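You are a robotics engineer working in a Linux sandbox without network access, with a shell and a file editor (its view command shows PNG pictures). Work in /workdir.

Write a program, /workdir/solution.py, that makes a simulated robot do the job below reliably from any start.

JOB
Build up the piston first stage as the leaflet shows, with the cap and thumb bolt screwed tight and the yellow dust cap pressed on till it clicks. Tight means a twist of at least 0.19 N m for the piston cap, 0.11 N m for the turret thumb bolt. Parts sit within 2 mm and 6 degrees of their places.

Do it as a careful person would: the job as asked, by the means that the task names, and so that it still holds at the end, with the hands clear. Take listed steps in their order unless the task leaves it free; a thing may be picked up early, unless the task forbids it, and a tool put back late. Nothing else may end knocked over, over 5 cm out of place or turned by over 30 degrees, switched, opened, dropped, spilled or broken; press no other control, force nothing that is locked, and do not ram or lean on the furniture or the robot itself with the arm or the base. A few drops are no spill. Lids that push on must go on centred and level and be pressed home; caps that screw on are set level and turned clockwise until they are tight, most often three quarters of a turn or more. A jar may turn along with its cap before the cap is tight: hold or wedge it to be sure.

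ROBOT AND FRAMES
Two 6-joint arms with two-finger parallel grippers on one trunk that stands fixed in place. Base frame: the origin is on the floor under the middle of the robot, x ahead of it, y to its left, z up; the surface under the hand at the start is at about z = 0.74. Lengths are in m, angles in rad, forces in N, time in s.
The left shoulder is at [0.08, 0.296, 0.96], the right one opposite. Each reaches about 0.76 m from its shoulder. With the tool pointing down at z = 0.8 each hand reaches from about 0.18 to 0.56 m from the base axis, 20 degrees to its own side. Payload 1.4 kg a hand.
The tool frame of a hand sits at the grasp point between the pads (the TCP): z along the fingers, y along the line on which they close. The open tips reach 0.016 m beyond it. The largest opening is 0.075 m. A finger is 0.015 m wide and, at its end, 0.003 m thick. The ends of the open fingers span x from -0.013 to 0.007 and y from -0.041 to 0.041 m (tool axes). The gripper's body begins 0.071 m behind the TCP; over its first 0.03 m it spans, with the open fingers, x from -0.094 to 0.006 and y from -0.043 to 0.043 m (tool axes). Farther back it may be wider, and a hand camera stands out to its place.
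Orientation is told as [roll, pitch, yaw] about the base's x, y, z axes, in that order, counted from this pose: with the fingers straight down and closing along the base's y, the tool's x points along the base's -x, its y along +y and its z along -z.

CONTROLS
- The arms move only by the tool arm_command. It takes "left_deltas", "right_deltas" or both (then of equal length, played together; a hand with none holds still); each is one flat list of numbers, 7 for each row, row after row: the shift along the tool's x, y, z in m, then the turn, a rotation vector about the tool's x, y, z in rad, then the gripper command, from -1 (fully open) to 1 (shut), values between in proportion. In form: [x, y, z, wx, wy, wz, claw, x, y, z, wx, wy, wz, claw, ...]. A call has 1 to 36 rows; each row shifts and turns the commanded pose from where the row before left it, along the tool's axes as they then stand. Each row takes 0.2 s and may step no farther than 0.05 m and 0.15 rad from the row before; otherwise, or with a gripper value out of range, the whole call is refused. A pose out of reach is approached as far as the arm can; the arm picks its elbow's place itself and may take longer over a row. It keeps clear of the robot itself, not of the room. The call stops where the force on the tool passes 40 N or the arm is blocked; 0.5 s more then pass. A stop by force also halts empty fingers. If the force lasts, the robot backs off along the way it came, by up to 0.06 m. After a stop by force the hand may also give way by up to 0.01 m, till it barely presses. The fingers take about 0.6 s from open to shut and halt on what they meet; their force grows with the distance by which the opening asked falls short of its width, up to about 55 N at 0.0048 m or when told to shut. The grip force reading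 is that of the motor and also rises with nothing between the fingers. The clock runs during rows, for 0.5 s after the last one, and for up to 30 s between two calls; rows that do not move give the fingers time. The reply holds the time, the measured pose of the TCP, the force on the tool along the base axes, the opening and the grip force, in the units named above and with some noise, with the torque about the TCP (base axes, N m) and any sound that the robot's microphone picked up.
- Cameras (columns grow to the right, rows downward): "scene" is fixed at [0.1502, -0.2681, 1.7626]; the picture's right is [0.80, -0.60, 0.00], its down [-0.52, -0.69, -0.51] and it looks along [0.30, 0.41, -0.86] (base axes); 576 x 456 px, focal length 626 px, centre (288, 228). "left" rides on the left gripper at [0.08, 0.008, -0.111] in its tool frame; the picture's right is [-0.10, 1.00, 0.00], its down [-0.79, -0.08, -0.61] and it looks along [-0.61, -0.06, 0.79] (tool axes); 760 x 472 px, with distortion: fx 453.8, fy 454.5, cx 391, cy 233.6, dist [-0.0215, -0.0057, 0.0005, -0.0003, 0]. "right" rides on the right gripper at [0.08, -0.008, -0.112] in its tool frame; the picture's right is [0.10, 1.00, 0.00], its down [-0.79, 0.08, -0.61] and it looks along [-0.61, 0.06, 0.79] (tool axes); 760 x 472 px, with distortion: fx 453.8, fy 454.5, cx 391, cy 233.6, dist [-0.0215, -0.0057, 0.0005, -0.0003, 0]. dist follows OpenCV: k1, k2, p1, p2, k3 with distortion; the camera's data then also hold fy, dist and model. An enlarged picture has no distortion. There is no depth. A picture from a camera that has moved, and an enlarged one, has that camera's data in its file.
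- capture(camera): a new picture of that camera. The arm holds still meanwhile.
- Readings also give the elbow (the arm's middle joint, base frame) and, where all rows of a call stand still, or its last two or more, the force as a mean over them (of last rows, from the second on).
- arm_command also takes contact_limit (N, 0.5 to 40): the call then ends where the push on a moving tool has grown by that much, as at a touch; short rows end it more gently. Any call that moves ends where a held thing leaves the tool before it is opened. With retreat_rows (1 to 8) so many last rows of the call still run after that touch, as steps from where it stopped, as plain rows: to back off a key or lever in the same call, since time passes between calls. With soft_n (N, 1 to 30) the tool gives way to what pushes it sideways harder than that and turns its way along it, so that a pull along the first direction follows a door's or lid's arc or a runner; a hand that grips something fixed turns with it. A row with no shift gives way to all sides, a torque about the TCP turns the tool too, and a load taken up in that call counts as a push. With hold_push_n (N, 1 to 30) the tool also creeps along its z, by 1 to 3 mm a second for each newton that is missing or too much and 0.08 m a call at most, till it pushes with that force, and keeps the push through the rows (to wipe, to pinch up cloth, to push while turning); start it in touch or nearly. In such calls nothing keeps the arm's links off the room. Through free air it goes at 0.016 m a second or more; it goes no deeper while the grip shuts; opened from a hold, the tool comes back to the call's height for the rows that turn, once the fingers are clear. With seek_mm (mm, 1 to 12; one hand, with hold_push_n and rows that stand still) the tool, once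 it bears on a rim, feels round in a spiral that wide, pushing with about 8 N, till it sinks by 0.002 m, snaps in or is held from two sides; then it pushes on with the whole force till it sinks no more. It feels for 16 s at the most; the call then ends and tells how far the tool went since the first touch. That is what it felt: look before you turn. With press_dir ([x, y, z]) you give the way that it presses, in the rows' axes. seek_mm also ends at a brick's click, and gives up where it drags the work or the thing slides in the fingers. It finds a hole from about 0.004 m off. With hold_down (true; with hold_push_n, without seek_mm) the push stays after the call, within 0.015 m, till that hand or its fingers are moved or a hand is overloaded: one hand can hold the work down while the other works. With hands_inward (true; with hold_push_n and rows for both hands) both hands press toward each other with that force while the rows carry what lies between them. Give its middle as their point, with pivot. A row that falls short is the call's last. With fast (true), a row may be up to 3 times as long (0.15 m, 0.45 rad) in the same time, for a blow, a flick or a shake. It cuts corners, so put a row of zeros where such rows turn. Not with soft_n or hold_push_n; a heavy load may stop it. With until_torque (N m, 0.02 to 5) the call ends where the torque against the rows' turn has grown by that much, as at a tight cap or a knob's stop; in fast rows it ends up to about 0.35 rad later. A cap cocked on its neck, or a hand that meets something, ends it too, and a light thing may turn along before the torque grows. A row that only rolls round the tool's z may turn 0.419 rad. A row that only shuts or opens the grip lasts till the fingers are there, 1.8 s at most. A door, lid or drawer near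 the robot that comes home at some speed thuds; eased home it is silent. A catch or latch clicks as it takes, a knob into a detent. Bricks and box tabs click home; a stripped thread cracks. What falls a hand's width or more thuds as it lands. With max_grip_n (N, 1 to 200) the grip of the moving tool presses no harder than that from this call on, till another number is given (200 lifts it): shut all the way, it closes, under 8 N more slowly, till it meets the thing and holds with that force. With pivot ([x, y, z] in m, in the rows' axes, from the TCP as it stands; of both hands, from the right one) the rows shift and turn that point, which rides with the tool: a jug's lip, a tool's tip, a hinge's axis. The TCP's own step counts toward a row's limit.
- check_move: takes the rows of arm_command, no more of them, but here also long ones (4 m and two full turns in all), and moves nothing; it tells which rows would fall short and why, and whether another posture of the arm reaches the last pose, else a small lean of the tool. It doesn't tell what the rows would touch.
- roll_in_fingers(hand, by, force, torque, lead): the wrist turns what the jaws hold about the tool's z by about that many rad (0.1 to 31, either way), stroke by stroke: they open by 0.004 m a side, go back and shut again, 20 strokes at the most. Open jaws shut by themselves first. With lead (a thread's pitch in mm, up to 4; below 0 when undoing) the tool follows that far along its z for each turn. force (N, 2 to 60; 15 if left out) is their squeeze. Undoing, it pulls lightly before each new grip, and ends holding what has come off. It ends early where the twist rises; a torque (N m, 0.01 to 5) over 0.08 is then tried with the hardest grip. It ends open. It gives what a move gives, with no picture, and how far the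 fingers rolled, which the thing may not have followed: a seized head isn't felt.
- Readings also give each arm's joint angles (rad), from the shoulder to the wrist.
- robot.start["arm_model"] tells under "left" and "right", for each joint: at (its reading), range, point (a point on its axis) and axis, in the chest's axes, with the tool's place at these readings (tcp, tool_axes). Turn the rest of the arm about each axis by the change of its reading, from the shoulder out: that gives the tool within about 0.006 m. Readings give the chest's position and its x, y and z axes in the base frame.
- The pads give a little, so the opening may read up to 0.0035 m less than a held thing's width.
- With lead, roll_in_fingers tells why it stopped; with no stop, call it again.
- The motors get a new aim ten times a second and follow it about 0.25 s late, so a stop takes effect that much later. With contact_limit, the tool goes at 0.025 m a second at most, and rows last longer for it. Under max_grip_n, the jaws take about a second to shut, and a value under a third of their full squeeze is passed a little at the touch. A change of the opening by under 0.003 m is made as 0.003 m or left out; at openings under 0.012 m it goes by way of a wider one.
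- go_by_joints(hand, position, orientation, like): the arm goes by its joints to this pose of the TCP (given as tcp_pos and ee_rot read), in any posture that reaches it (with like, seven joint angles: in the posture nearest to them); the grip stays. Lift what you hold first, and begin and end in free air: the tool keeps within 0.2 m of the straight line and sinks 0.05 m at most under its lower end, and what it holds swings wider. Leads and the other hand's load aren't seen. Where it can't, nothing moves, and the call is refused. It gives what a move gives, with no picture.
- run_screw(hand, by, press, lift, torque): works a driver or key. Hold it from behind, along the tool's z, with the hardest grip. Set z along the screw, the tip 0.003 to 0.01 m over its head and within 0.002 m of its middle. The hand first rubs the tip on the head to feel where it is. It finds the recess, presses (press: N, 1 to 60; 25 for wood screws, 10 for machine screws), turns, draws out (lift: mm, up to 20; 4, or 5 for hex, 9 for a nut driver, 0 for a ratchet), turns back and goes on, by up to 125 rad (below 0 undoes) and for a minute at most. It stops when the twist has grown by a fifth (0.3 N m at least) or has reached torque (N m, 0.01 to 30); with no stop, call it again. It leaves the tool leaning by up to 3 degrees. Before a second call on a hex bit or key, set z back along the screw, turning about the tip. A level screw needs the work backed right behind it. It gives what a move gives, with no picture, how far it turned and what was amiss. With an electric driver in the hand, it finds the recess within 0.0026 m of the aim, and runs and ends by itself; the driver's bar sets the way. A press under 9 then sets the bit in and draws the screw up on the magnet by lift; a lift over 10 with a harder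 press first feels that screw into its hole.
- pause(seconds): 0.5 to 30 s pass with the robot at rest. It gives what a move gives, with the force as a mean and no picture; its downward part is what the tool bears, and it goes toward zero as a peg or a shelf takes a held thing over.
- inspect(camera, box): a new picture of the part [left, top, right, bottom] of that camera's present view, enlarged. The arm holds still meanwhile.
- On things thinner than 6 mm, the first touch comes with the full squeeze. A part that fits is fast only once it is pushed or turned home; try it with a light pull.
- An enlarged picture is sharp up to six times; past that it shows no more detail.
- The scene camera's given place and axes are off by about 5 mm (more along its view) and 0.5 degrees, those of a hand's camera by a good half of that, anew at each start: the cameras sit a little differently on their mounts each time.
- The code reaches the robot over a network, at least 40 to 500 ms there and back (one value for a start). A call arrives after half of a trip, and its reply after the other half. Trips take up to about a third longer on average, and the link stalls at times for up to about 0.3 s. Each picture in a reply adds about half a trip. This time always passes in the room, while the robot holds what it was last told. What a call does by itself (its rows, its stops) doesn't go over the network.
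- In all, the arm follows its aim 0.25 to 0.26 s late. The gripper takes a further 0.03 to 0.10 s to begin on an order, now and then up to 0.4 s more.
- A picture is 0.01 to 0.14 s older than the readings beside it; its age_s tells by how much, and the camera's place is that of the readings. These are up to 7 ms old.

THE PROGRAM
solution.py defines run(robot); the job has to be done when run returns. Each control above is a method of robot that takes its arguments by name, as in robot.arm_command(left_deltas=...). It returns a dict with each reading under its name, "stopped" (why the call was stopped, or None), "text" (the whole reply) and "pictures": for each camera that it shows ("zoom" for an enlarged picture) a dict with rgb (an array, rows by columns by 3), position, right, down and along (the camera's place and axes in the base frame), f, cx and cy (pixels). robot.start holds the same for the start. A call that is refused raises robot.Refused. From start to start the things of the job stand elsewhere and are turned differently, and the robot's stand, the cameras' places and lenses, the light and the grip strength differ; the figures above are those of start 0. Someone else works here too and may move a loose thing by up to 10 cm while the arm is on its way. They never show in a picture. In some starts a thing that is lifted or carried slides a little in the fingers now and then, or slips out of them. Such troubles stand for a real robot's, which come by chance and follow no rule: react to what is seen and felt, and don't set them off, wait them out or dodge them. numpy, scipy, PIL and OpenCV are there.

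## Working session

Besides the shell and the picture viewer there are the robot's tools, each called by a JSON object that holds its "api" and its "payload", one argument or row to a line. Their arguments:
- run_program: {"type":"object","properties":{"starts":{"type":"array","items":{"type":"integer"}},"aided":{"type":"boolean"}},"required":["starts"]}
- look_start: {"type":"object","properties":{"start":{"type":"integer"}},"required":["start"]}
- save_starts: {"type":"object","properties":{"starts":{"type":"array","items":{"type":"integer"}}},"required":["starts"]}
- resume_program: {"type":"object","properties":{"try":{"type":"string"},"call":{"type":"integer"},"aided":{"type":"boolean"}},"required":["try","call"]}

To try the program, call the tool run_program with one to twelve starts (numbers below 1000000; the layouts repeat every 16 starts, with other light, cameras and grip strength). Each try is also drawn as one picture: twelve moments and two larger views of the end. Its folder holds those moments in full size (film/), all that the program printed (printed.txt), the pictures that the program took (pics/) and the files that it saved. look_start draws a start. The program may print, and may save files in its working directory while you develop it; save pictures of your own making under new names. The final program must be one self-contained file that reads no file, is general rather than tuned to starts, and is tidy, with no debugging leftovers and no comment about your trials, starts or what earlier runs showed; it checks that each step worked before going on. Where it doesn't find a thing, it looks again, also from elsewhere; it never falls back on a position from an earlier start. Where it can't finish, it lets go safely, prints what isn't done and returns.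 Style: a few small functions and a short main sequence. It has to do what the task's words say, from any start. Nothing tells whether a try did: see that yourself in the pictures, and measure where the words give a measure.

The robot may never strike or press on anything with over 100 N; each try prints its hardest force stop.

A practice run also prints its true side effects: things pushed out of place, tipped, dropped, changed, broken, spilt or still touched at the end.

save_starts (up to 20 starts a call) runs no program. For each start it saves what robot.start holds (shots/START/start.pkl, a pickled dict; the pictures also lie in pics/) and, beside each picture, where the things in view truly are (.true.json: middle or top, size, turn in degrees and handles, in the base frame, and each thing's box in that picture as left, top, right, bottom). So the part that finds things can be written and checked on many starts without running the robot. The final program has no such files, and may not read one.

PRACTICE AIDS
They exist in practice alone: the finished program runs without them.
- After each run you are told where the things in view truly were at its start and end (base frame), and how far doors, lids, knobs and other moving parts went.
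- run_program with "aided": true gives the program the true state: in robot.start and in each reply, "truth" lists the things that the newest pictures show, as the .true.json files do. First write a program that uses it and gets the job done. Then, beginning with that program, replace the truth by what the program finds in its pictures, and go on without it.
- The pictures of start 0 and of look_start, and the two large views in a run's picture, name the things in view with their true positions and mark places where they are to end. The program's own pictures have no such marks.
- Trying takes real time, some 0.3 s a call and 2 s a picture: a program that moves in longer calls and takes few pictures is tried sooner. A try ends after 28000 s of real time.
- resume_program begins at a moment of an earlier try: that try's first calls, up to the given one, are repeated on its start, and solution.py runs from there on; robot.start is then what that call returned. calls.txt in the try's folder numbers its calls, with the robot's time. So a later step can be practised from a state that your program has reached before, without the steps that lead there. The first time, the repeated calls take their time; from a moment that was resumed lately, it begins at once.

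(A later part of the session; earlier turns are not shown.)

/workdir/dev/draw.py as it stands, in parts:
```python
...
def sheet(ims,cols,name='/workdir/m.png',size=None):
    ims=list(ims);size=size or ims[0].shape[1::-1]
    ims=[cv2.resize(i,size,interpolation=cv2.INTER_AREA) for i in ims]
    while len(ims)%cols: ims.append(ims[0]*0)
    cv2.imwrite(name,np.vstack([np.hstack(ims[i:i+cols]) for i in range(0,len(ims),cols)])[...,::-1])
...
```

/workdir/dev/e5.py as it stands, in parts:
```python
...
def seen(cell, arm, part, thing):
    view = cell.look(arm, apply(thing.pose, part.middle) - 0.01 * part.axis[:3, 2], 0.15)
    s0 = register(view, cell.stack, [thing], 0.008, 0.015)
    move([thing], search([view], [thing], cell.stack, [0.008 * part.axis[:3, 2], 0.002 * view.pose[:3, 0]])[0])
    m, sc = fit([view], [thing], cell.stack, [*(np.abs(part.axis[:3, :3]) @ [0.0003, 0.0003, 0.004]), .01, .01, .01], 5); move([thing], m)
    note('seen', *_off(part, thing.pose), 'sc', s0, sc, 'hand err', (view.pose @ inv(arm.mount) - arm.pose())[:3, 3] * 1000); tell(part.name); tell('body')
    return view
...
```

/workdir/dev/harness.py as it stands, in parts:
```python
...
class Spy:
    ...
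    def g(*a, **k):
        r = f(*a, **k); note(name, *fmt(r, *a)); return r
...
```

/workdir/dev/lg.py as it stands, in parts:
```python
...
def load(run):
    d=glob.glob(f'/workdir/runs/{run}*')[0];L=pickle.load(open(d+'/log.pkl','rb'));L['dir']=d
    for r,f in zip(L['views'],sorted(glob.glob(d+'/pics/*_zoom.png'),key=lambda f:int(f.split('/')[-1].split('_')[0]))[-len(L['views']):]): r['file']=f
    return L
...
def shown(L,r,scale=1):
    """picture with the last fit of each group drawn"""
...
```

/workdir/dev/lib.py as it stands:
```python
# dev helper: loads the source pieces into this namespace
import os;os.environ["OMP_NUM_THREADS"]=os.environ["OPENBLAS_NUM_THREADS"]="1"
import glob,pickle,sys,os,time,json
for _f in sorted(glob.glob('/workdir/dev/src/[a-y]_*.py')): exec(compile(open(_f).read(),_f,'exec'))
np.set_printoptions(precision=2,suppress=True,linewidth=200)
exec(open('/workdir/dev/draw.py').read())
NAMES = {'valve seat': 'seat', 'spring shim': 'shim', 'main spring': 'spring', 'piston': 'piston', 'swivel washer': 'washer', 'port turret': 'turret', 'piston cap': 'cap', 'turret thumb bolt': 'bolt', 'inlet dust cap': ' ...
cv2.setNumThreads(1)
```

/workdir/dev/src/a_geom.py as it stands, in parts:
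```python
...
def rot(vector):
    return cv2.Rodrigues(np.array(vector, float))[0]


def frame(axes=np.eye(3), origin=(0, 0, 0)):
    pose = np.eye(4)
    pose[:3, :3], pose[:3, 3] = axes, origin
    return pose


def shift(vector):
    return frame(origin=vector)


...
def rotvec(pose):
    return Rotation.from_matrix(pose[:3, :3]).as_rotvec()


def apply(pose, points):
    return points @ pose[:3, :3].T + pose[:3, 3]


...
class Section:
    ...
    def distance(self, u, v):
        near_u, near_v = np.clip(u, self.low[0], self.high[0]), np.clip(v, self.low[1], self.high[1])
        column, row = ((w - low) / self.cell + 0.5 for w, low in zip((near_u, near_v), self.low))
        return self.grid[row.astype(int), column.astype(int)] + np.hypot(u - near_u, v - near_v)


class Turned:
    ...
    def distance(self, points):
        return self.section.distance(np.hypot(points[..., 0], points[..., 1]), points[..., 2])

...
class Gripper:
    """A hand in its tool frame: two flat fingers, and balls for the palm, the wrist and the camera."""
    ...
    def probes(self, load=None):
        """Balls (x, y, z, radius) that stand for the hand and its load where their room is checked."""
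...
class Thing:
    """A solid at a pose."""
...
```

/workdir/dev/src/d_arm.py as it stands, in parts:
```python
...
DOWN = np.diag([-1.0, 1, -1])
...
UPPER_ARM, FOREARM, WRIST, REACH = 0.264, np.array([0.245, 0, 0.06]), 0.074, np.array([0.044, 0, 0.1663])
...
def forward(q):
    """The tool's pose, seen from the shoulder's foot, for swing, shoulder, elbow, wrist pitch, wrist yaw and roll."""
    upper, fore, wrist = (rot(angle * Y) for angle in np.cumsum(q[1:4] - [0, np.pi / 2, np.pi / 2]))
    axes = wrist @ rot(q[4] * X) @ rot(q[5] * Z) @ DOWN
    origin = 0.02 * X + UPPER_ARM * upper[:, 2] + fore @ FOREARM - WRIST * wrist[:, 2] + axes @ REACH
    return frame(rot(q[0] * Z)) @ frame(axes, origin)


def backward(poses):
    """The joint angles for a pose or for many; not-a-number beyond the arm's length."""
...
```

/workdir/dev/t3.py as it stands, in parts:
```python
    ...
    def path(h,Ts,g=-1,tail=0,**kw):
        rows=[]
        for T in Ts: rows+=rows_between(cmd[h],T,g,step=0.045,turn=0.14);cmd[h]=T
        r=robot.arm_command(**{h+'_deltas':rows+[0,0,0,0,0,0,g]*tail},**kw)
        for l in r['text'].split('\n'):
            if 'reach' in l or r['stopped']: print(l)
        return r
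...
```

```bash
cd /workdir/runs && for s in 2 3; do echo == $s; grep -v '^ \|^Trace' 015_start$s/log.txt | cut -c1-170; done
```

```text
== 2
[26 41s] origin err [ 1. -2.  0.]
[27 41s] CHECKPOINT setup
[27 41s] plan piston left lean 150.00 grip 1 cost 3.42 (array([-130.85, -174.15,   20.22]), array([ 0.7 , -0.7 , -0.09]))
[27 41s] TRUE piston [-74. 369.  11.] tilt 180 yaw 124.00 z [-11.  34.]
[30 49s] recheck piston [-77.41 369.88   9.41] [ 0.   -0.01 -1.  ] [0.55]
[32 53s]   settle 2 [ 0.17 -0.4   0.04] sag [  1   4 -13  11   0  -2]
[33 53s] recheck piston [-77.22 367.6    9.67] [-0.   -0.01 -1.  ] [0.38]
[34 55s]   settle 1 [-0.05 -0.21 -0.66] sag [  2   0 -10   8  -1   0]
[35 56s]   creep [ -0.    -0.   -13.34] went [ -0.81  -1.01 -12.94]
[37 61s] pick gap 10.90 of 11.80
[41 74s]   settle 2 [-0.63  0.45 -1.06] sag [  2  -3 -13  -9   3   4]
[44 76s]   creep [ -0.    -0.   -11.94] went [ 0.74 -3.93 -8.53]
[48 85s] TRUE piston [-120. -187.   12.] tilt 73 yaw 78.00 z [-16.  40.]
[48 85s] believed [-114.83 -193.62   18.83] [ 0.71 -0.7  -0.07]
[48 85s] plan piston right lean 67.50 grip 0 cost 0.49 None
[48 85s] TRUE piston [-120. -187.   12.] tilt 73 yaw 78.00 z [-16.  40.]
[51 89s] Traceback (most recent call last):
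<run_path>.Trouble: the piston is not where it was

[51 89s] real 241.18 cpu 8.03
== 3
[26 46s] origin err [ 5. -4.  0.]
[27 46s] CHECKPOINT setup
[27 46s] plan seat left lean 37.50 grip 0 cost 0.56 None
[27 46s] TRUE seat [112. 121.   8.] tilt 0 yaw -149.00 z [ 0. 16.]
[30 52s] recheck seat [111.08 118.61   5.33] [-0.  0.  1.] [0.53]
[32 56s]   settle 2 [ 0.54 -1.29  2.35] sag [ 1  3 -8  4  3  0]
[33 56s] recheck seat [111.67 117.58   6.52] [-0. -0.  1.] [0.6]
[34 59s]   creep [ -0.    -0.   -15.17] went [ -0.53   0.53 -15.69]
[36 63s] pick gap 10.90 of 11.80
[36 63s] CHECKPOINT held_seat
[40 70s] watch xyz [-3.93  1.62 96.98] tilt [ 1.4  -1.47] load [11.4   0.18 22.31] sc [0.47 0.69 0.61]
[45 81s]   settle 5 [0.67 0.16 0.33] sag [ 1  3 -7  4  4  1]
[47 81s] watch xyz [-0.18  0.96 88.09] tilt [0.23 0.61] load [11.49  0.09 22.42] sc [0.43 0.65 0.6 ]
[49 86s]   settle 2 [-0.14 -0.24 -1.15] sag [ 1  4 -6  0  1  2]
[51 86s] watch xyz [ 0.66 -0.71 89.3 ] tilt [-0.04 -0.02] load [11.5   0.09 22.43] sc [0.44 0.62 0.59]
[53 91s]   settle 2 [ 0.14 -0.31  0.  ] sag [ 3  2 -6  2  2 -1]
[55 91s] watch xyz [-0.05  0.26 88.63] tilt [-0.08 -0.43] load [11.61  0.18 22.18] sc [0.44 0.67 0.59]
[56 94s]   creep [-0.   -0.   -7.63] went [-0.24  0.12 -7.28]
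[58 94s] watch xyz [-2.01  1.14 82.69] tilt [1.07 0.63] load [13.08  0.07 20.22] sc [0.46 0.56 0.59]
[59 96s]   creep [-0.   -0.   -3.69] went [-0.43  0.42 -4.34]
[61 96s] watch xyz [-2.96  1.56 78.89] tilt [1.47 0.47] load [13.5   0.05 19.62] sc [0.5  0.44 0.59]
[61 96s] TRUE seat [ 0.  0. 86.] tilt 0 yaw -165.00 z [78. 94.]
[61 96s] CHECKPOINT in_seat
[64 100s] seen xyz [-3.36  1.9  69.83] tilt [1.54 0.4 ] sc 0.60 0.29 hand err [-0.92 -1.24 -1.9 ]
[64 100s] TRUE seat [ 0.  0. 66.] tilt 0 yaw -165.00 z [58. 74.]
[64 100s] TRUE body [ 0.  0. 43.] tilt 0 yaw -90.00 z [ 0. 86.]
[65 100s] seen xyz [-2.6   2.96 71.76] tilt [1.52 0.41] sc 0.46 0.32 hand err [ 0.35  1.1  -0.87]
[65 100s] TRUE seat [ 0.  0. 66.] tilt 0 yaw -165.00 z [58. 74.]
[65 100s] TRUE body [ 0.  0. 43.] tilt 0 yaw -90.00 z [ 0. 86.]
[65 100s] CHECKPOINT free_seat
[69 111s] CHECKPOINT seat
[69 111s] plan shim left lean 30.00 grip 0 cost 0.56 None
[69 111s] TRUE shim [-95. 190.  10.] tilt 0 yaw -90.00 z [ 9. 12.]
[72 116s] recheck shim [-96.88 187.59   8.01] [ 0. -0.  1.] [0.21]
[74 121s]   settle 2 [ 0.31 -0.26 -0.99] sag [-1  0 -9  1  5  1]
[75 121s] recheck shim [-97.41 187.36   7.9 ] [ 0. -0.  1.] [0.2]
[76 123s]   creep [ -0.    -0.   -13.12] went [  0.29  -0.58 -12.39]
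[78 127s] pick gap 28.30 of 29.20
[78 127s] CHECKPOINT held_shim
[82 134s] watch xyz [  4.32  -0.68 110.36] tilt [-2.92 -0.6 ] load [ 3.66  0.05 11.72] sc [0.5  0.52 0.62]
[87 145s]   settle 5 [0.13 0.1  0.72] sag [  1   4 -13   7   1   1]
[89 145s] watch xyz [ 0.96  0.62 90.14] tilt [-0.01 -0.18] load [ 3.61 -0.06 11.92] sc [0.53 0.5  0.6 ]
[91 150s]   settle 2 [-0.36 -0.18 -0.87] sag [ 1  1 -5  1 -1  0]
[93 150s] watch xyz [-0.27  0.07 87.85] tilt [-0.29 -0.14] load [ 3.63 -0.07 11.87] sc [0.51 0.52 0.59]
[97 156s]   creep [-0.   -0.   -6.85] went [ 0.96 -0.58 -5.06]
[99 156s] watch xyz [ 0.33 -0.96 83.13] tilt [0.35 0.14] load [ 3.79 -0.24 11.84] sc [0.53 0.51 0.58]
[103 161s]   creep [-0.   -0.   -2.63] went [ 0.2  -0.1  -0.51]
[105 161s] watch xyz [ 0.28 -0.96 83.12] tilt [0.18 0.17] load [ 3.85 -0.27 11.75] sc [0.52 0.52 0.58]
[105 161s] TRUE shim [ 0. -1. 85.] tilt 0 yaw -60.00 z [83. 86.]
[105 161s] CHECKPOINT in_shim
[108 166s] seen xyz [-0.1  -0.67 77.38] tilt [-0.04 -0.1 ] sc 0.58 0.37 hand err [-1.02 -0.65 -2.02]
[108 166s] TRUE shim [ 0. -1. 79.] tilt 0 yaw -60.00 z [78. 81.]
[108 166s] TRUE body [ 0.  0. 43.] tilt 0 yaw -90.00 z [ 0. 86.]
[109 166s] seen xyz [ 0.06 -0.58 77.98] tilt [ 0.19 -0.21] sc 0.52 0.52 hand err [ 0.57  1.01 -1.31]
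[109 166s] TRUE shim [ 0. -1. 79.] tilt 0 yaw -60.00 z [78. 81.]
[109 166s] TRUE body [ 0.  0. 43.] tilt 0 yaw -90.00 z [ 0. 86.]
[109 166s] CHECKPOINT free_shim
[113 177s] CHECKPOINT shim
[113 177s] plan spring left lean 75.00 grip 0 cost 1.08 None
[113 177s] TRUE spring [-194.   71.    2.] tilt 90 yaw -84.00 z [-17.  22.]
[116 183s] Traceback (most recent call last):
<run_path>.Trouble: the spring is not where it was

[116 183s] real 611.18 cpu 13.34
```

```bash
cd /workdir/dev && cat > v1.py <<'E'
from lg import *
ims=[]
for a in sys.argv[2:]:
    run,ns=a.split(':');L=load(run)
    for n in ns.split(','):
        ims+=[shown(L,r) for r in L['views'] if r['n']==int(n)]
cols=int(sys.argv[1]);sheet(ims,cols,size=(1824//cols,1134//cols))
E
python3 v1.py 3 015_start5:30 015_start7:30 015_start2:51 015_start3:116,60,61 015_start0:32,38,47
```

```text
(no output)
```

View /workdir/m.png

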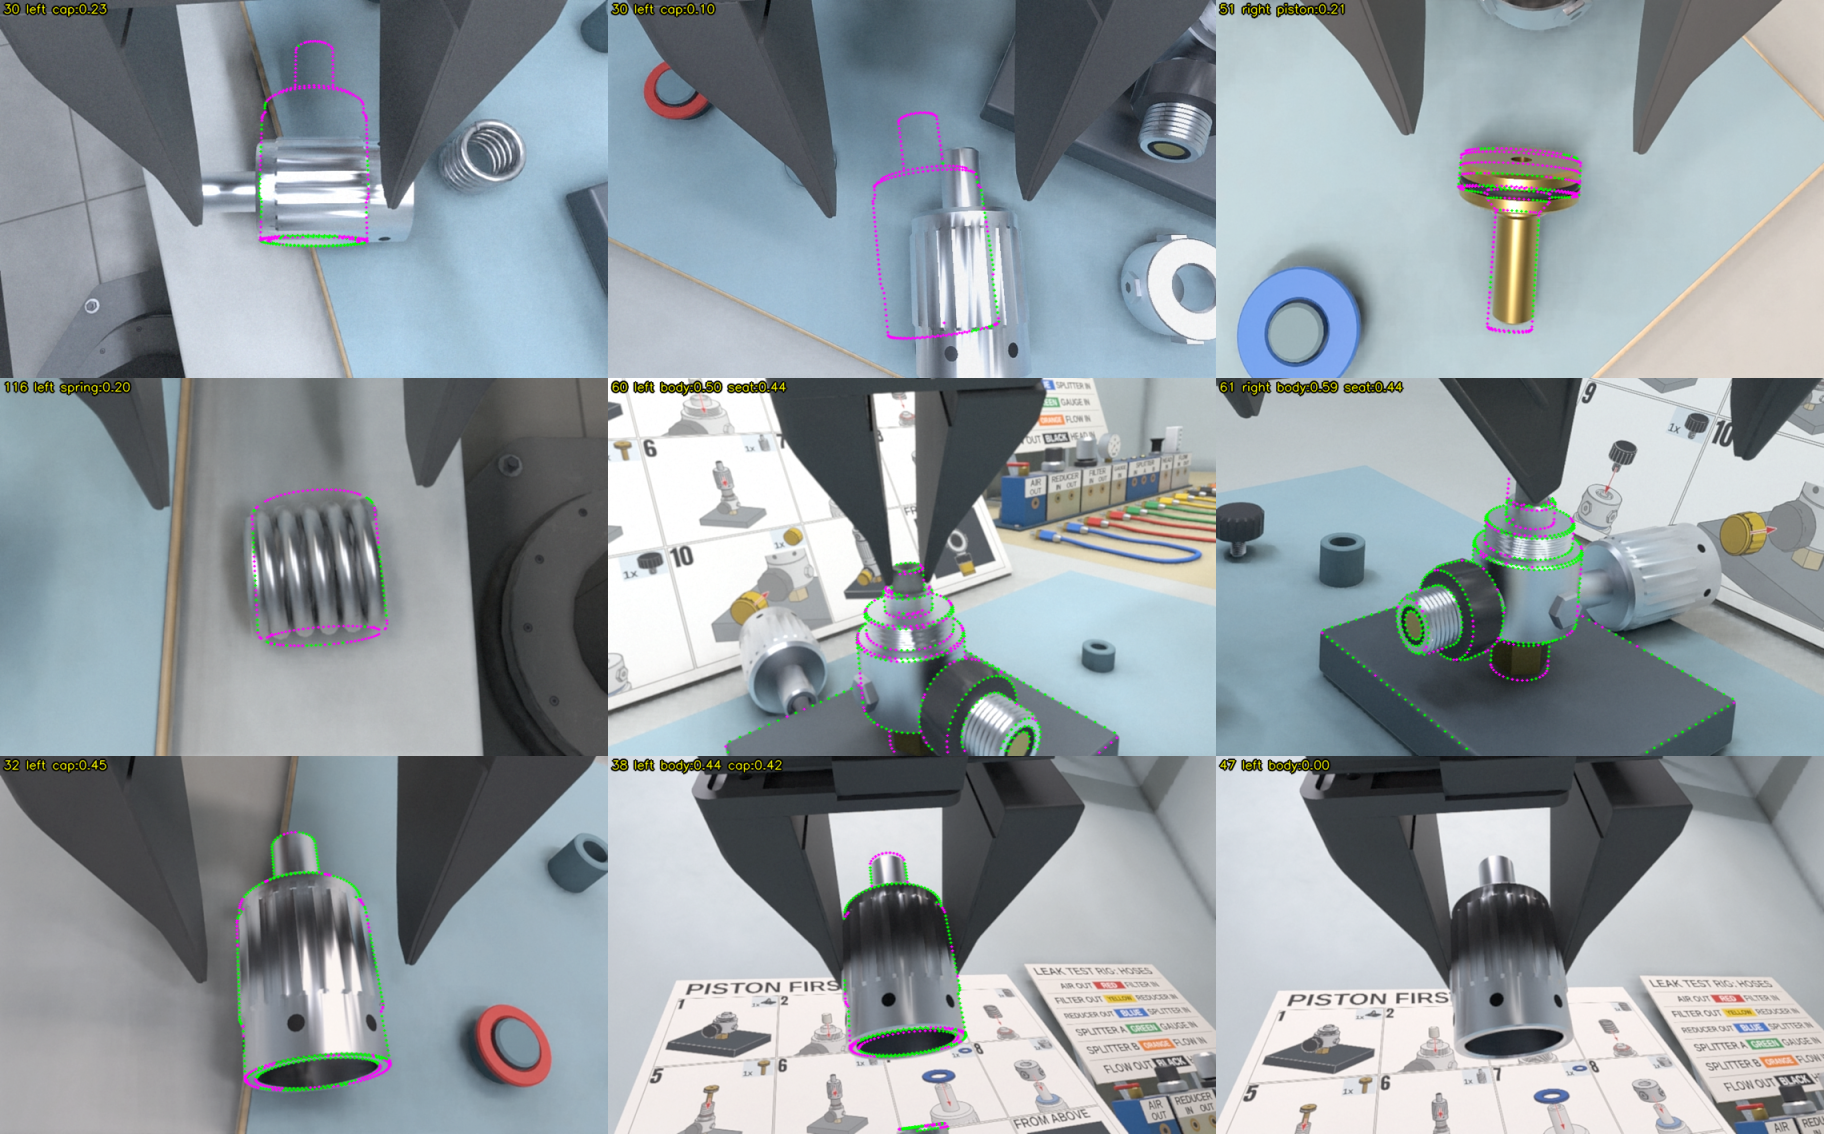

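```bash
cd /workdir/dev && cat > t6.py <<'E'
from lg import *
for run in ['015_start%d'%s for s in (1,2,3,6,7)]+['012_start7','010_start0','010_start4','010_start10','010_start14','010_start3']:
    L=load(run);last=None;t=0;out=[]
    if 'piston cap' in L['truth0']: x=L['truth0']['piston cap'];out.append('0:%s %d'%(np.round(np.array(x['centre'])*1000).astype(int),x['yaw']));last=x['centre']
    for c in L['calls']:
        t=c['reply'].get('time_s',t)
        for x in c['reply'].get('truth') or []:
            if x['name']=='piston cap' and x['centre']!=last and len(out)<14: last=x['centre'];out.append('%d:%s %d'%(t,np.round(np.array(last)*1000).astype(int),x['yaw']))
    print(run,*out)
L=load('015_start6');print(L['calls'][-1]['reply']['text'][:900]);print(np.reshape(L['calls'][-1]['kw']['right_deltas'],(-1,7))*1000)
E
python3 t6.py; grep -v '^  [^ sc]\|^   \|^Trace' ../runs/015_start1/log.txt | grep -v 'TRUE body\|TRUE dust' | cut -c1-220 | head -70
```

```text
015_start1 0:[217  60 772] 123 52:[180  88 761] 153 53:[341  38  39] 129 55:[445  -6  21] -169 56:[496   4  21] -169 57:[505   6  21] 11
015_start2 0:[400 198 772] 25 75:[397 205 772] 117 76:[395 209 772] 117
015_start3 0:[622  48 772] 178 62:[622  44 772] -98 153:[622  43 772] -98
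015_start6 0:[579 167 772] -2 70:[579 155 772] -91
015_start7 0:[329  -2 772] 28 49:[319 -31 772] 116
012_start7 0:[329  -2 772] 28 98:[329  -1 772] 121 100:[323   8 772] 121 494:[325   7 806] 121 501:[426 -73 912] 118 507:[432 -75 912] 118 509:[432 -77 912] 118 511:[431 -78 912] 118 513:[430 -78 912] 118 516:[430 -79 912] 118 518:[430 -80 911] 118 521:[429 -80 911] 117 523:[430 -79 911] 118 525:[429 -79 912] 117
010_start0 0:[450 341 772] 9
010_start4 0:[296  20 772] 78
010_start10 0:[277 196 772] -40
010_start14 0:[458  34 772] -143
010_start3 0:[622  48 772] 178
time_s: 87.0
left_tcp_pos: [0.3588, 0.1017, 0.9537]
left_ee_rot: [0.019, -0.453, -1.18]
left_wrist_force: [0.2, 0.0, -0.1]
left_wrist_torque: [0.05, -0.01, 0.05]
left_grip_width: 0.075
left_finger_force: 0.2
left_joint angles: [0.538, 0.119, 0.0, 1.815, 0.822, 1.321, -0.59]
left_elbow: [0.1041, 0.2741, 1.2219]
right_tcp_pos: [0.383, -0.0222, 0.8171]
right_ee_rot: [0.119, -0.939, -0.134]
right_wrist_force: [-0.7, -2.4, -0.6]
right_wrist_torque: [0.04, -0.03, 0.02]
right_grip_width: 0.0277
right_finger_force: 11.4
right_joint angles: [0.906, 0.449, 0.0, 2.227, -0.25, 2.253, 0.716]
right_elbow: [0.1429, -0.194, 1.198]
right hand out of reach, approached as far as the arm can: row 1 (row 1: the arm would meet the other arm; short by 0.006 m and 0.017 rad)
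right joints allow a turn about the tool's z of: [1.222, 0.0]
chest position: [-0.0, -0.0, 0.9599]
chest axes: [[1.0, 0.0, 0.0], [0.0, 1.0
[[ -11.5   -0.    -3.5   27.5   17.6   14.4 1000. ]
 [   0.    -0.    -0.     0.    -0.    -0.  1000. ]
 [  -1.9    3.3    5.9   -8.9    2.7   -2.7 1000. ]
 [  -1.6    2.6    5.2   -7.7    1.9   -2.3 1000. ]
 [  -1.4    2.     4.    -6.     1.3   -1.9 1000. ]
 [  -0.6    1.     2.1   -3.1    0.6   -1.  1000. ]]
[26 43s] origin err [ 3. -8.  0.]
[27 43s] CHECKPOINT setup
[31 52s] body F [-0.5 -0.3  2. ] T [-0.18  0.02 -0.05] gap 49.30 ff 45.10 lag [  6   9  -2   1  11 -12] None []
[77 108s] plan dust right lean 52.50 grip 0 cost 2.13 (array([ -55. , -200. ,   14.2]), array([-0., -1.,  0.]))
[80 115s] recheck dust [-126.62  -12.84    9.18] [ 0.01 -0.01  1.  ] [0.58]
[82 119s]   settle 2 [-0.9  -1.05 -1.22] sag [-1 -1 -7 -2  2  0]
[83 119s] recheck dust [-125.48  -13.47    9.29] [ 0.01 -0.02  1.  ] [0.53]
[86 125s]   settle 3 [ 0.26  0.17 -0.26] sag [ 2 -4 -8 -4  0 -2]
[88 128s]   creep [ -0.    -0.   -13.74] went [ -0.22  -0.43 -15.97]
[90 132s] pick gap 28.10 of 28.40
[93 143s]   settle 2 [ 0.33 -0.15  0.  ] sag [ 1 -6 10 -4  2 -3]
[96 147s]   creep [ -0.  -0. -13.] went [ 1.58 -1.34 -9.47]
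[100 153s] believed [ -52.98 -211.39   14.92] [-0.01 -1.   -0.02]
[100 153s] plan dust right lean -90.00 grip 0 cost 0.08 None
[103 159s] recheck dust [ -50.05 -213.18   13.61] [-0.01 -1.   -0.  ] [0.21]
[105 164s]   settle 2 [-0.52 -0.4   0.18] sag [ 0 -1 -5 -5  0  0]
[106 164s] recheck dust [ -50.11 -215.03   13.7 ] [-0.01 -1.    0.02] [0.22]
[107 166s]   creep [ -0.06   0.   -14.01] went [  0.18  -0.11 -15.78]
[109 169s] pick gap 28.30 of 28.40
[109 169s] CHECKPOINT held_dust
[113 179s] watch xyz [ 7.19  6.66 61.44] tilt [-1.03  0.35] load [-14.6    0.21   6.67] sc [0.38 0.62 0.42]
[120 193s]   settle 7 [-0.05 -0.6   0.15] sag [-1  3 -3  4  1 -1]
[122 193s] watch xyz [ 0.21  0.18 55.96] tilt [-0.02  0.1 ] load [-14.66   0.1    6.78] sc [0.4  0.64 0.46]
[123 195s]   creep [ 8.26 -0.   -0.  ] went [ 7.75  0.21 -0.27]
[125 195s] watch xyz [-0.22  0.42 48.29] tilt [ 0.18 -0.15] load [-14.8    0.16   6.96] sc [0.39 0.65 0.49]
[127 198s]   creep [ 4.29 -0.   -0.  ] went [ 3.51 -0.09 -0.04]
[129 198s] watch xyz [-0.26  0.47 44.91] tilt [ 0.23 -0.08] load [-14.96   0.13   7.12] sc [0.41 0.65 0.49]
[129 198s] CHECKPOINT in_dust
[130 200s] push 2 went [ 1.61 -0.34 -0.04] turn [-0.13  0.06  0.06] F [-4.  -0.6 -0.2] T [-0.03 -0.09 -0.01] gap 28.30 ff 16.00 lag [-10  16 -20   4  -6  13] None []
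[131 200s] seen xyz [-0.3   0.03 43.78] tilt [ 0.19 -0.11] sc 0.47 0.63 hand err [-0.69 -0.05 -0.25]
[132 201s] push 5 went [ 1.69 -0.26  0.08] turn [-0.41  0.57  0.2 ] F [-4.7 -1.2  0.4] T [ 0.01 -0.05  0.02] gap 28.60 ff 16.50 lag [-14  15 -19  -5  -7  14] None []
[133 201s] seen xyz [-0.3  -0.43 43.55] tilt [ 0.34 -0.23] sc 0.47 0.62 hand err [-0.89 -0.7  -0.5 ]
[134 203s] push 8 went [ 2.16 -0.19  0.36] turn [-0.75  1.15  0.24] F [-5.2 -0.6 -1.1] T [-0.04 -0.13 -0.05] gap 28.60 ff 16.60 lag [-18  13 -16 -18  -8  17] None []
[135 203s] seen xyz [-0.44 -1.02 43.33] tilt [ 0.59 -0.21] sc 0.48 0.60 hand err [-0.79 -0.15 -0.72]
[136 204s] push 11 went [ 2.23 -0.17  0.45] turn [-0.69  1.89  0.21] F [-6.9 -0.9  0.6] T [-0.05 -0.26 -0.06] gap 28.60 ff 17.40 lag [-18  12 -16 -27 -16  18] None []
[137 204s] seen xyz [-0.66 -1.56 43.15] tilt [ 0.93 -0.13] sc 0.49 0.57 hand err [-0.92 -0.82 -0.51]
[138 205s] push 14 went [2.4  0.   0.67] turn [-0.91  2.41  0.25] F [-5.  -0.6 -0.1] T [-0.06 -0.13 -0.08] gap 28.60 ff 17.10 lag [-22  11 -17 -36 -17  21] None []
[139 205s] seen xyz [-0.46 -0.98 43.41] tilt [ 1.38 -0.16] sc 0.48 0.59 hand err [-0.99 -0.68 -0.61]
[140 207s] push 17 went [2.58 0.05 0.71] turn [-0.9   2.98  0.16] F [-7.6 -1.2 -0.3] T [-0.02 -0.16 -0.11] gap 28.60 ff 17.30 lag [-23  11 -20 -41 -23  24] None []
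[141 207s] seen xyz [-0.54 -1.14 43.33] tilt [ 1.79 -0.19] sc 0.48 0.59 hand err [-0.96 -0.91 -1.11]
[142 208s] push 20 went [ 2.75 -0.12  0.93] turn [-0.9   3.55  0.19] F [-6.8 -0.4 -0.6] T [-0.08 -0.14 -0.01] gap 28.60 ff 17.80 lag [-25  12 -23 -47 -28  24] None []
[143 208s] seen xyz [-0.55 -1.13 43.47] tilt [ 2.23 -0.27] sc 0.48 0.59 hand err [-1.4  -0.82 -0.83]
[144 209s] push 23 went [2.81 0.02 0.99] turn [-1.01  4.35  0.23] F [-9.2  0.  -2.1] T [-0.09 -0.12 -0.08] gap 28.60 ff 17.60 lag [-26   9 -20 -59 -34  25] None []
[145 209s] seen xyz [-0.8  -1.65 43.33] tilt [ 2.6  -0.24] sc 0.47 0.56 hand err [-1.15 -0.39 -0.7 ]
[146 211s] push 26 went [3.17 0.05 1.08] turn [-1.06  5.03  0.27] F [-9.2  0.6 -1.2] T [-0.05 -0.11 -0.03] gap 28.80 ff 17.70 lag [-28   7 -19 -69 -39  25] None []
[147 211s] seen xyz [-0.85 -1.6  43.37] tilt [ 3.03 -0.29] sc 0.48 0.53 hand err [-1.04 -0.19 -1.21]
[148 212s] push 29 went [ 3.34 -0.01  1.34] turn [-0.95  5.54  0.29] F [-7.5  0.7 -1.3] T [-0.05 -0.1  -0.05] gap 28.80 ff 17.50 lag [-29   9 -25 -72 -45  25] None []
[149 212s] seen xyz [-0.73 -1.2  43.57] tilt [ 3.53 -0.39] sc 0.50 0.53 hand err [-1.17 -0.69 -0.91]
[150 213s] push 32 went [3.5  0.02 1.61] turn [-1.    6.28  0.33] F [-8.6  1.1 -1.6] T [-0.07 -0.1  -0.06] gap 28.80 ff 18.40 lag [-30   7 -24 -83 -51  25] None []
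[151 213s] seen xyz [-0.7  -1.21 43.6 ] tilt [ 4.03 -0.49] sc 0.50 0.50 hand err [-1.44 -1.51 -0.84]
[152 215s] push 35 went [3.56 0.07 1.67] turn [-1.04  6.74  0.25] F [-9.2  0.7 -0.5] T [-0.04 -0.1  -0.05] gap 28.80 ff 18.00 lag [-32   9 -30 -86 -55  29] None []
[153 215s] seen xyz [-0.57 -0.81 43.93] tilt [ 4.51 -0.56] sc 0.49 0.48 hand err [-1.36 -0.58 -0.84]
[154 216s] push 38 went [4.01 0.3  1.95] turn [-1.04  7.48  0.29] F [-9.3  0.5 -0.8] T [-0.03 -0.09 -0.05] gap 28.80 ff 17.80 lag [-33   7 -28 -97 -61  28] None []
[155 216s] seen xyz [-0.55 -0.81 44.12] tilt [ 4.85 -0.67] sc 0.49 0.42 hand err [-1.64 -0.77 -0.57]
[156 217s] push 41 went [4.28 0.32 2.21] turn [-0.76  8.05  0.29] F [-9.5  0.8 -0.8] T [-0.06 -0.01 -0.17] gap 28.80 ff 17.70 lag [-33   9 -35 -99 -70  27] None []
[157 217s] seen xyz [-0.76 -1.37 44.11] tilt [ 4.98 -0.77] sc 0.48 0.38 hand err [-1.74 -0.71 -0.47]
[158 219s] push 44 went [4.23 0.25 2.3 ] turn [-0.87  8.73  0.33] F [-11.2   1.   -0.8] T [-0.05 -0.06  0.  ] gap 28.80 ff 18.10 lag [ -35    8  -36 -108  -74   28] None []
[159 219s] seen xyz [-0.93 -1.72 43.97] tilt [ 5.1  -0.85] sc 0.49 0.36 hand err [-1.73 -1.05 -0.99]
[160 220s] push 47 went [4.39 0.4  2.45] turn [-0.86  9.25  0.36] F [-11.9   1.   -1.2] T [ 0.   -0.1  -0.06] gap 28.80 ff 17.90 lag [ -37   10  -40 -113  -79   29] None []
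[161 220s] seen xyz [-0.83 -1.1  44.28] tilt [ 5.22 -0.92] sc 0.50 0.35 hand err [-1.51 -0.39 -1.01]
[165 224s] seen xyz [-0.72 -0.71 42.7 ] tilt [ 5.16 -0.97] sc 0.50 0.20 hand err [-1.35  0.8  -0.53]
[166 224s] seen xyz [-0.67  0.13 43.45] tilt [ 5.15 -0.77] sc 0.59 0.38 hand err [ 0.07  1.51 -1.  ]
[166 224s] CHECKPOINT free_dust
[170 235s] CHECKPOINT dust
[170 235s] real 974.90 cpu 14.16
```

View /workdir/runs/015_start1/film.png

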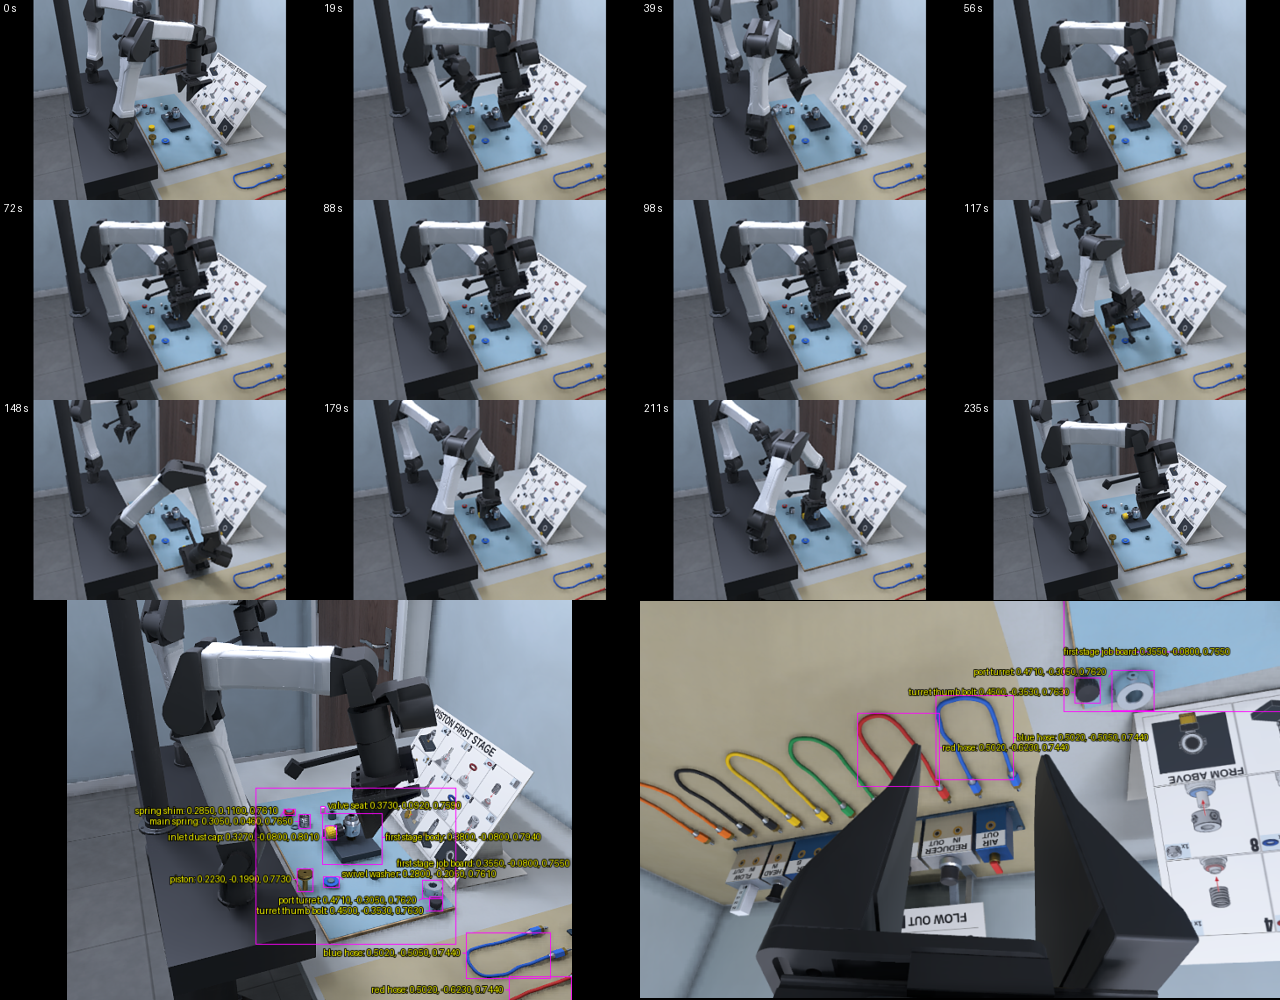

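```bash
cd /workdir/dev
cat > k2.py <<'E'
from lg import *
def jac(q):
    P=forward(q);return np.array([np.r_[(forward(q+1e-5*e)-P)[:3,3],rotvec(forward(q+1e-5*e)@inv(P))]/1e-5 for e in np.eye(6)]).T
L=load('015_start1');K=L['K']
d=np.array([np.r_[a-q,jac(q).T@np.r_[f,t]] for j,s,a,q,f,t,st in K])
for j in range(6):
    A=np.c_[d[:,j],np.ones(len(d))];k,*_=np.linalg.lstsq(A,d[:,6+j],rcond=None)
    print(j,k,'res',np.std(A@k-d[:,6+j]).round(3),'spread',np.std(d[:,6+j]).round(3),np.std(d[:,j]).round(4))
for j,s,a,q,f,t,st in K[::1]:
    if abs(s)==2: print(j,s,np.round((a-q)*1000),np.round((q-K[0][3])*1000),f,t,st)
for c in L['calls'][24:33]: print(c['n'],c['name'],c['reply'].get('time_s'),[(x['centre']) for x in c['reply'].get('truth') or [] if x['name']=='piston cap'],c['reply'].get('left_tcp_pos'))
d=[]
C={c['n']:c for c in L['calls']}
for n in L['notes']:
    if ' push ' in n:
        k=int(n[1:].split()[0]);lag=np.array([int(x) for x in n.split('lag [')[1].split(']')[0].split()])*.001;r=C[k]['reply']
        q=backward(inv(shift([.06,-.3,.96]))@frame(Rotation.from_euler('xyz',r['right_ee_rot']).as_matrix()@DOWN,r['right_tcp_pos']))
        d.append(np.r_[lag,jac(q).T@np.r_[r['right_wrist_force'],r['right_wrist_torque']]])
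d=np.array(d)
for j in range(6):
    A=np.c_[d[:,j],np.ones(len(d))];k,*_=np.linalg.lstsq(A,d[:,6+j],rcond=None)
    print(j,k,'res',np.std(A@k-d[:,6+j]).round(3),'spread',np.std(d[:,6+j]).round(3),np.std(d[:,j]).round(4))
E
python3 k2.py
```

```text
0 [-64.06  -0.08] res 0.293 spread 0.637 0.0088
1 [-64.14  -0.11] res 0.796 spread 1.063 0.011
2 [-66.02  -0.08] res 0.69 spread 0.878 0.0082
3 [-5.54  0.04] res 0.402 spread 0.426 0.0255
4 [-6.4  -0.02] res 0.108 spread 0.184 0.0233
5 [-8.   -0.01] res 0.069 spread 0.165 0.0187
0 2 [ 36.   9.  -2.   1.  30. -11.] [  7.  -1.   2.  -2. -18.  -1.] [-4.0, -2.2, 3.1] [0.26, -0.12, 0.12] None
0 -2 [-27.   9.  -0.   0.  13. -10.] [-10.  -1.   0.  -2.  -0.  -2.] [2.1, 2.3, 0.9] [-0.49, 0.21, 0.07] None
1 2 [  6.  50.  -7.   5.  11. -11.] [-3. -2.  7. -7.  2. -1.] [-3.6, 1.8, 6.0] [0.07, 0.0, 0.13] None
1 -2 [  5. -30.   1.  -0.  10. -13.] [-2. -1. -1. -1.  3.  1.] [-1.4, -0.5, -4.1] [0.01, -0.04, 0.02] None
2 2 [  6.  12.  31.   7.  11. -12.] [-3. -4.  9. -8.  2.  0.] [0.5, -3.9, 4.5] [0.3, -0.03, 0.16] None
2 -2 [  4.  -2. -17. -21.  14. -13.] [ -1.  11. -23.  20.  -2.   0.] [-2.6, 4.3, -3.4] [-0.15, 0.0, -0.01] None
3 2 [ 5.  6.  5. 86. 13. -8.] [-2.  2. -5. 13. -0. -4.] [0.2, -0.7, 0.0] [-0.07, -0.05, -0.05] None
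3 -2 [   5.    6.    5. -104.   10.  -14.] [-2.  2. -5.  2.  2.  2.] [-2.9, 0.2, 3.4] [0.18, 0.02, 0.17] None
4 2 [  7.   7.   4.  -6. 101. -11.] [-4.  2. -4.  5. 12. -1.] [-1.8, 0.7, 1.8] [-0.53, 0.26, -0.08] None
4 -2 [ -0.   5.   6.  -6. -61. -10.] [  3.   3.  -6.   5. -27.  -2.] [-0.7, 0.0, -0.1] [0.56, -0.22, 0.16] None
5 2 [ 1.  6.  4. -4. 25. 57.] [  2.   2.  -4.   3. -13.  11.] [0.1, 0.1, 2.2] [-0.13, 0.01, -0.51] None
5 -2 [  1.   7.   4.  -2.  26. -77.] [  2.   1.  -4.   1. -14. -15.] [-1.0, -2.3, 0.9] [0.09, 0.04, 0.65] None
25 inspect None [[0.217, 0.06, 0.772]] None
26 arm_command 43.1 [[0.217, 0.06, 0.772]] [0.2658, 0.3991, 1.0284]
27 inspect None [[0.217, 0.06, 0.772]] None
28 arm_command 44.4 [[0.217, 0.06, 0.772]] [0.2646, 0.3994, 1.0288]
29 arm_command 48.9 [[0.217, 0.06, 0.772]] [0.3813, -0.0877, 0.8837]
30 arm_command 50.8 [[0.217, 0.06, 0.772]] [0.3816, -0.0825, 0.828]
31 arm_command 52.5 [[0.18, 0.088, 0.761]] [0.3808, -0.0834, 0.824]
32 arm_command 53.7 [[0.341, 0.038, 0.039]] [0.3815, -0.0826, 0.8239]
33 arm_command 55.0 [[0.445, -0.006, 0.021]] [0.382, -0.082, 0.8234]
0 [-80.48  -0.45] res 0.227 spread 0.651 0.0076
1 [-116.43    2.33] res 0.245 spread 0.395 0.0027
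2 [-56.98   0.96] res 0.397 spread 0.574 0.0073
3 [-8.05  0.91] res 0.16 spread 0.33 0.0358
4 [-10.5    0.15] res 0.061 spread 0.259 0.024
5 [-8.84  0.14] res 0.042 spread 0.061 0.005
```

```bash
cd /workdir/dev && cat > t7.py <<'E'
from lg import *
def skel(rep,name):
    P=frame(Rotation.from_euler('xyz',rep[name+'_ee_rot']).as_matrix()@DOWN,rep[name+'_tcp_pos']);foot=shift([.06,.3 if name=='left' else -.3,.96])
    q=backward(inv(foot)@P);W=apply(P,-REACH);w=rot(q[0]*Z)@rot((q[1:4].sum()-np.pi)*Y)
    return P,[np.array(rep[name+'_elbow']),W+WRIST*w[:,2],W,P[:3,3]]
def pts(s): return np.vstack([np.linspace(a,b,12) for a,b in zip(s,s[1:])])
out=[]
for d in sorted(glob.glob('/workdir/runs/01[0-9]*')):
    if not os.path.exists(d+'/log.pkl'): continue
    L=pickle.load(open(d+'/log.pkl','rb'))
    for c in L['calls']:
        r=c['reply']
        if 'left_tcp_pos' not in r: continue
        (Pl,l),(Pr,rr)=skel(r,'left'),skel(r,'right')
        D=norm(pts(l)[:,None]-pts(rr),axis=2);g=Gripper(.075).probes()
        room=(Thing(Gripper(.075),Pl).distance(apply(Pr,g[:,:3]))-g[:,3]).min()
        fl=[x for x in r['text'].split('\n') if 'out of reach' in x]
        out.append((round(D.min(),3),round(room,3),tuple(map(int,np.unravel_index(D.argmin(),D.shape))),d[-12:],c['n'],fl[0][60:170] if fl else ''))
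out.sort();seen=set()
for o in out[:80]:
    if o[-1] or (o[3],round(o[0],2)) not in seen: print(o)
    seen.add((o[3],round(o[0],2)))
print([o for o in out[80:] if o[-1]])
E
python3 t7.py
```

```text
(np.float64(0.143), np.float64(0.004), (31, 29), 's/014_start7', 2, 'w 2 (row 2: the arm would meet the other arm; short by 0.011 m and 0.0 rad)')
(np.float64(0.145), np.float64(0.05), (35, 28), 's/015_start6', 42, 'ow 1 (row 1: the arm would meet the other arm; short by 0.006 m and 0.017 rad)')
(np.float64(0.148), np.float64(0.008), (35, 32), 's/014_start7', 1, '')
(np.float64(0.148), np.float64(0.054), (35, 28), 's/015_start6', 39, '')
(np.float64(0.155), np.float64(0.049), (30, 35), 's/012_start7', 389, '')
(np.float64(0.159), np.float64(0.068), (28, 35), 's/015_start0', 46, '')
[(np.float64(0.268), np.float64(0.286), (0, 14), '/010_start14', 69, "ow 1 (row 1: the arm would meet the robot's body; short by 0.048 m and 0.105 rad)"), (np.float64(0.268), np.float64(0.286), (0, 14), '/010_start14', 71, "ow 1 (row 1: the arm would meet the robot's body; short by 0.048 m and 0.105 rad)"), (np.float64(0.268), np.float64(0.287), (0, 14), '/010_start14', 45, "ow 7 (row 7: the arm would meet the robot's body; short by 0.033 m and 0.122 rad)"), (np.float64(0.268), np.float64(0.287), (0, 14), '/010_start14', 47, "ow 1 (row 1: the arm would meet the robot's body; short by 0.038 m and 0.14 rad)"), (np.float64(0.268), np.float64(0.287), (0, 14), '/010_start14', 57, "ow 1 (row 1: the arm would meet the robot's body; short by 0.028 m and 0.122 rad)"), (np.float64(0.268), np.float64(0.287), (0, 14), '/010_start14', 58, "ow 1 (row 1: the arm would meet the robot's body; short by 0.046 m and 0.105 rad)"), (np.float64(0.268), np.float64(0.287), (0, 14), '/010_start14', 59, "ow 1 (row 1: the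 arm would meet the robot's body; short by 0.049 m and 0.105 rad)"), (np.float64(0.268), np.float64(0.287), (0, 14), '/010_start14', 60, "ow 1 (row 1: the arm would meet the robot's body; short by 0.048 m and 0.105 rad)"), (np.float64(0.268), np.float64(0.287), (0, 14), '/010_start14', 61, "ow 1 (row 1: the arm would meet the robot's body; short by 0.048 m and 0.105 rad)"), (np.float64(0.268), np.float64(0.287), (0, 14), '/010_start14', 62, "ow 1 (row 1: the arm would meet the robot's body; short by 0.049 m and 0.105 rad)"), (np.float64(0.268), np.float64(0.287), (0, 14), '/010_start14', 63, "ow 1 (row 1: the arm would meet the robot's body; short by 0.047 m and 0.105 rad)"), (np.float64(0.268), np.float64(0.287), (0, 14), '/010_start14', 64, "ow 1 (row 1: the arm would meet the robot's body; short by 0.049 m and 0.105 rad)"), (np.float64(0.268), np.float64(0.287), (0, 14), '/010_start14', 65, "ow 1 (row 1: the arm would meet the robot's body; short by 0.048 m and 0.105 rad)"), (np.float64(0.268), np.float64(0.287), (0, 14), '/010_start14', 67, "ow 1 (row 1: the arm would meet the robot's body; short by 0.046 m and 0.105 rad)"), (np.float64(0.268), np.float64(0.287), (0, 14), '/010_start14', 68, "ow 1 (row 1: the arm would meet the robot's body; short by 0.05 m and 0.105 rad)"), (np.float64(0.269), np.float64(0.272), (0, 17), '/010_start10', 67, "ow 1 (row 1: the arm would meet the robot's body; short by 0.046 m and 0.105 rad)"), (np.float64(0.269), np.float64(0.272), (0, 17), '/010_start10', 68, "ow 1 (row 1: the arm would meet the robot's body; short by 0.048 m and 0.105 rad)"), (np.float64(0.269), np.float64(0.272), (0, 17), '/010_start10', 69, "ow 1 (row 1: the arm would meet the robot's body; short by 0.047 m and 0.105 rad)"), (np.float64(0.269), np.float64(0.272),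 (0, 17), '/010_start10', 71, "ow 1 (row 1: the arm would meet the robot's body; short by 0.047 m and 0.105 rad)"), (np.float64(0.269), np.float64(0.273), (0, 16), '/010_start10', 45, "ow 7 (row 7: the arm would meet the robot's body; short by 0.034 m and 0.122 rad)"), (np.float64(0.269), np.float64(0.273), (0, 16), '/010_start10', 47, "ow 1 (row 1: the arm would meet the robot's body; short by 0.038 m and 0.14 rad)"), (np.float64(0.269), np.float64(0.273), (0, 17), '/010_start10', 57, "ow 1 (row 1: the arm would meet the robot's body; short by 0.029 m and 0.14 rad)"), (np.float64(0.269), np.float64(0.273), (0, 17), '/010_start10', 58, "ow 1 (row 1: the arm would meet the robot's body; short by 0.048 m and 0.105 rad)"), (np.float64(0.269), np.float64(0.273), (0, 17), '/010_start10', 59, "ow 1 (row 1: the arm would meet the robot's body; short by 0.049 m and 0.105 rad)"), (np.float64(0.269), np.float64(0.273), (0, 17), '/010_start10', 60, "ow 1 (row 1: the arm would meet the robot's body; short by 0.048 m and 0.105 rad)"), (np.float64(0.269), np.float64(0.273), (0, 17), '/010_start10', 61, "ow 1 (row 1: the arm would meet the robot's body; short by 0.047 m and 0.105 rad)"), (np.float64(0.269), np.float64(0.273), (0, 17), '/010_start10', 62, "ow 1 (row 1: the arm would meet the robot's body; short by 0.047 m and 0.105 rad)"), (np.float64(0.269), np.float64(0.273), (0, 17), '/010_start10', 63, "ow 1 (row 1: the arm would meet the robot's body; short by 0.047 m and 0.105 rad)"), (np.float64(0.269), np.float64(0.273), (0, 17), '/010_start10', 64, "ow 1 (row 1: the arm would meet the robot's body; short by 0.047 m and 0.105 rad)"), (np.float64(0.269), np.float64(0.273), (0, 17), '/010_start10', 65, "ow 1 (row 1: the arm would meet the robot's body; short by 0.046 m and 0.105 rad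)"), (np.float64(0.349), np.float64(0.241), (0, 11), '/010_start14', 107, "ow 1 (row 1: the arm would meet the robot's body; short by 0.039 m and 0.105 rad)"), (np.float64(0.349), np.float64(0.241), (0, 11), '/010_start14', 108, "ow 1 (row 1: the arm would meet the robot's body; short by 0.04 m and 0.105 rad)"), (np.float64(0.349), np.float64(0.241), (0, 11), '/010_start14', 109, "ow 1 (row 1: the arm would meet the robot's body; short by 0.04 m and 0.105 rad)"), (np.float64(0.349), np.float64(0.241), (0, 11), '/010_start14', 111, "ow 1 (row 1: the arm would meet the robot's body; short by 0.043 m and 0.105 rad)"), (np.float64(0.349), np.float64(0.242), (0, 11), '/010_start14', 100, "ow 1 (row 1: the arm would meet the robot's body; short by 0.039 m and 0.087 rad)"), (np.float64(0.349), np.float64(0.242), (0, 11), '/010_start14', 101, "ow 1 (row 1: the arm would meet the robot's body; short by 0.039 m and 0.105 rad)"), (np.float64(0.349), np.float64(0.242), (0, 11), '/010_start14', 102, "ow 1 (row 1: the arm would meet the robot's body; short by 0.04 m and 0.105 rad)"), (np.float64(0.35), np.float64(0.242), (0, 11), '/010_start14', 98, "ow 3 (row 3: the arm would meet the robot's body; short by 0.007 m and 0.017 rad)"), (np.float64(0.35), np.float64(0.242), (0, 11), '/010_start14', 103, "ow 1 (row 1: the arm would meet the robot's body; short by 0.037 m and 0.105 rad)"), (np.float64(0.506), np.float64(0.371), (0, 14), '/010_start10', 41, "ow 1 (row 1: the arm would meet the robot's body; short by 0.016 m and 0.122 rad)"), (np.float64(0.511), np.float64(0.4), (0, 11), '/010_start14', 41, "ow 1 (row 1: the arm would meet the robot's body; short by 0.008 m and 0.07 rad)"), (np.float64(0.524), np.float64(0.468), (11, 0), '/010_start14', 32, "w 7 (row 7: the arm would meet the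 robot's body; short by 0.005 m and 0.017 rad)"), (np.float64(0.525), np.float64(0.464), (11, 0), '/010_start10', 32, "w 7 (row 7: the arm would meet the robot's body; short by 0.012 m and 0.052 rad)")]
```

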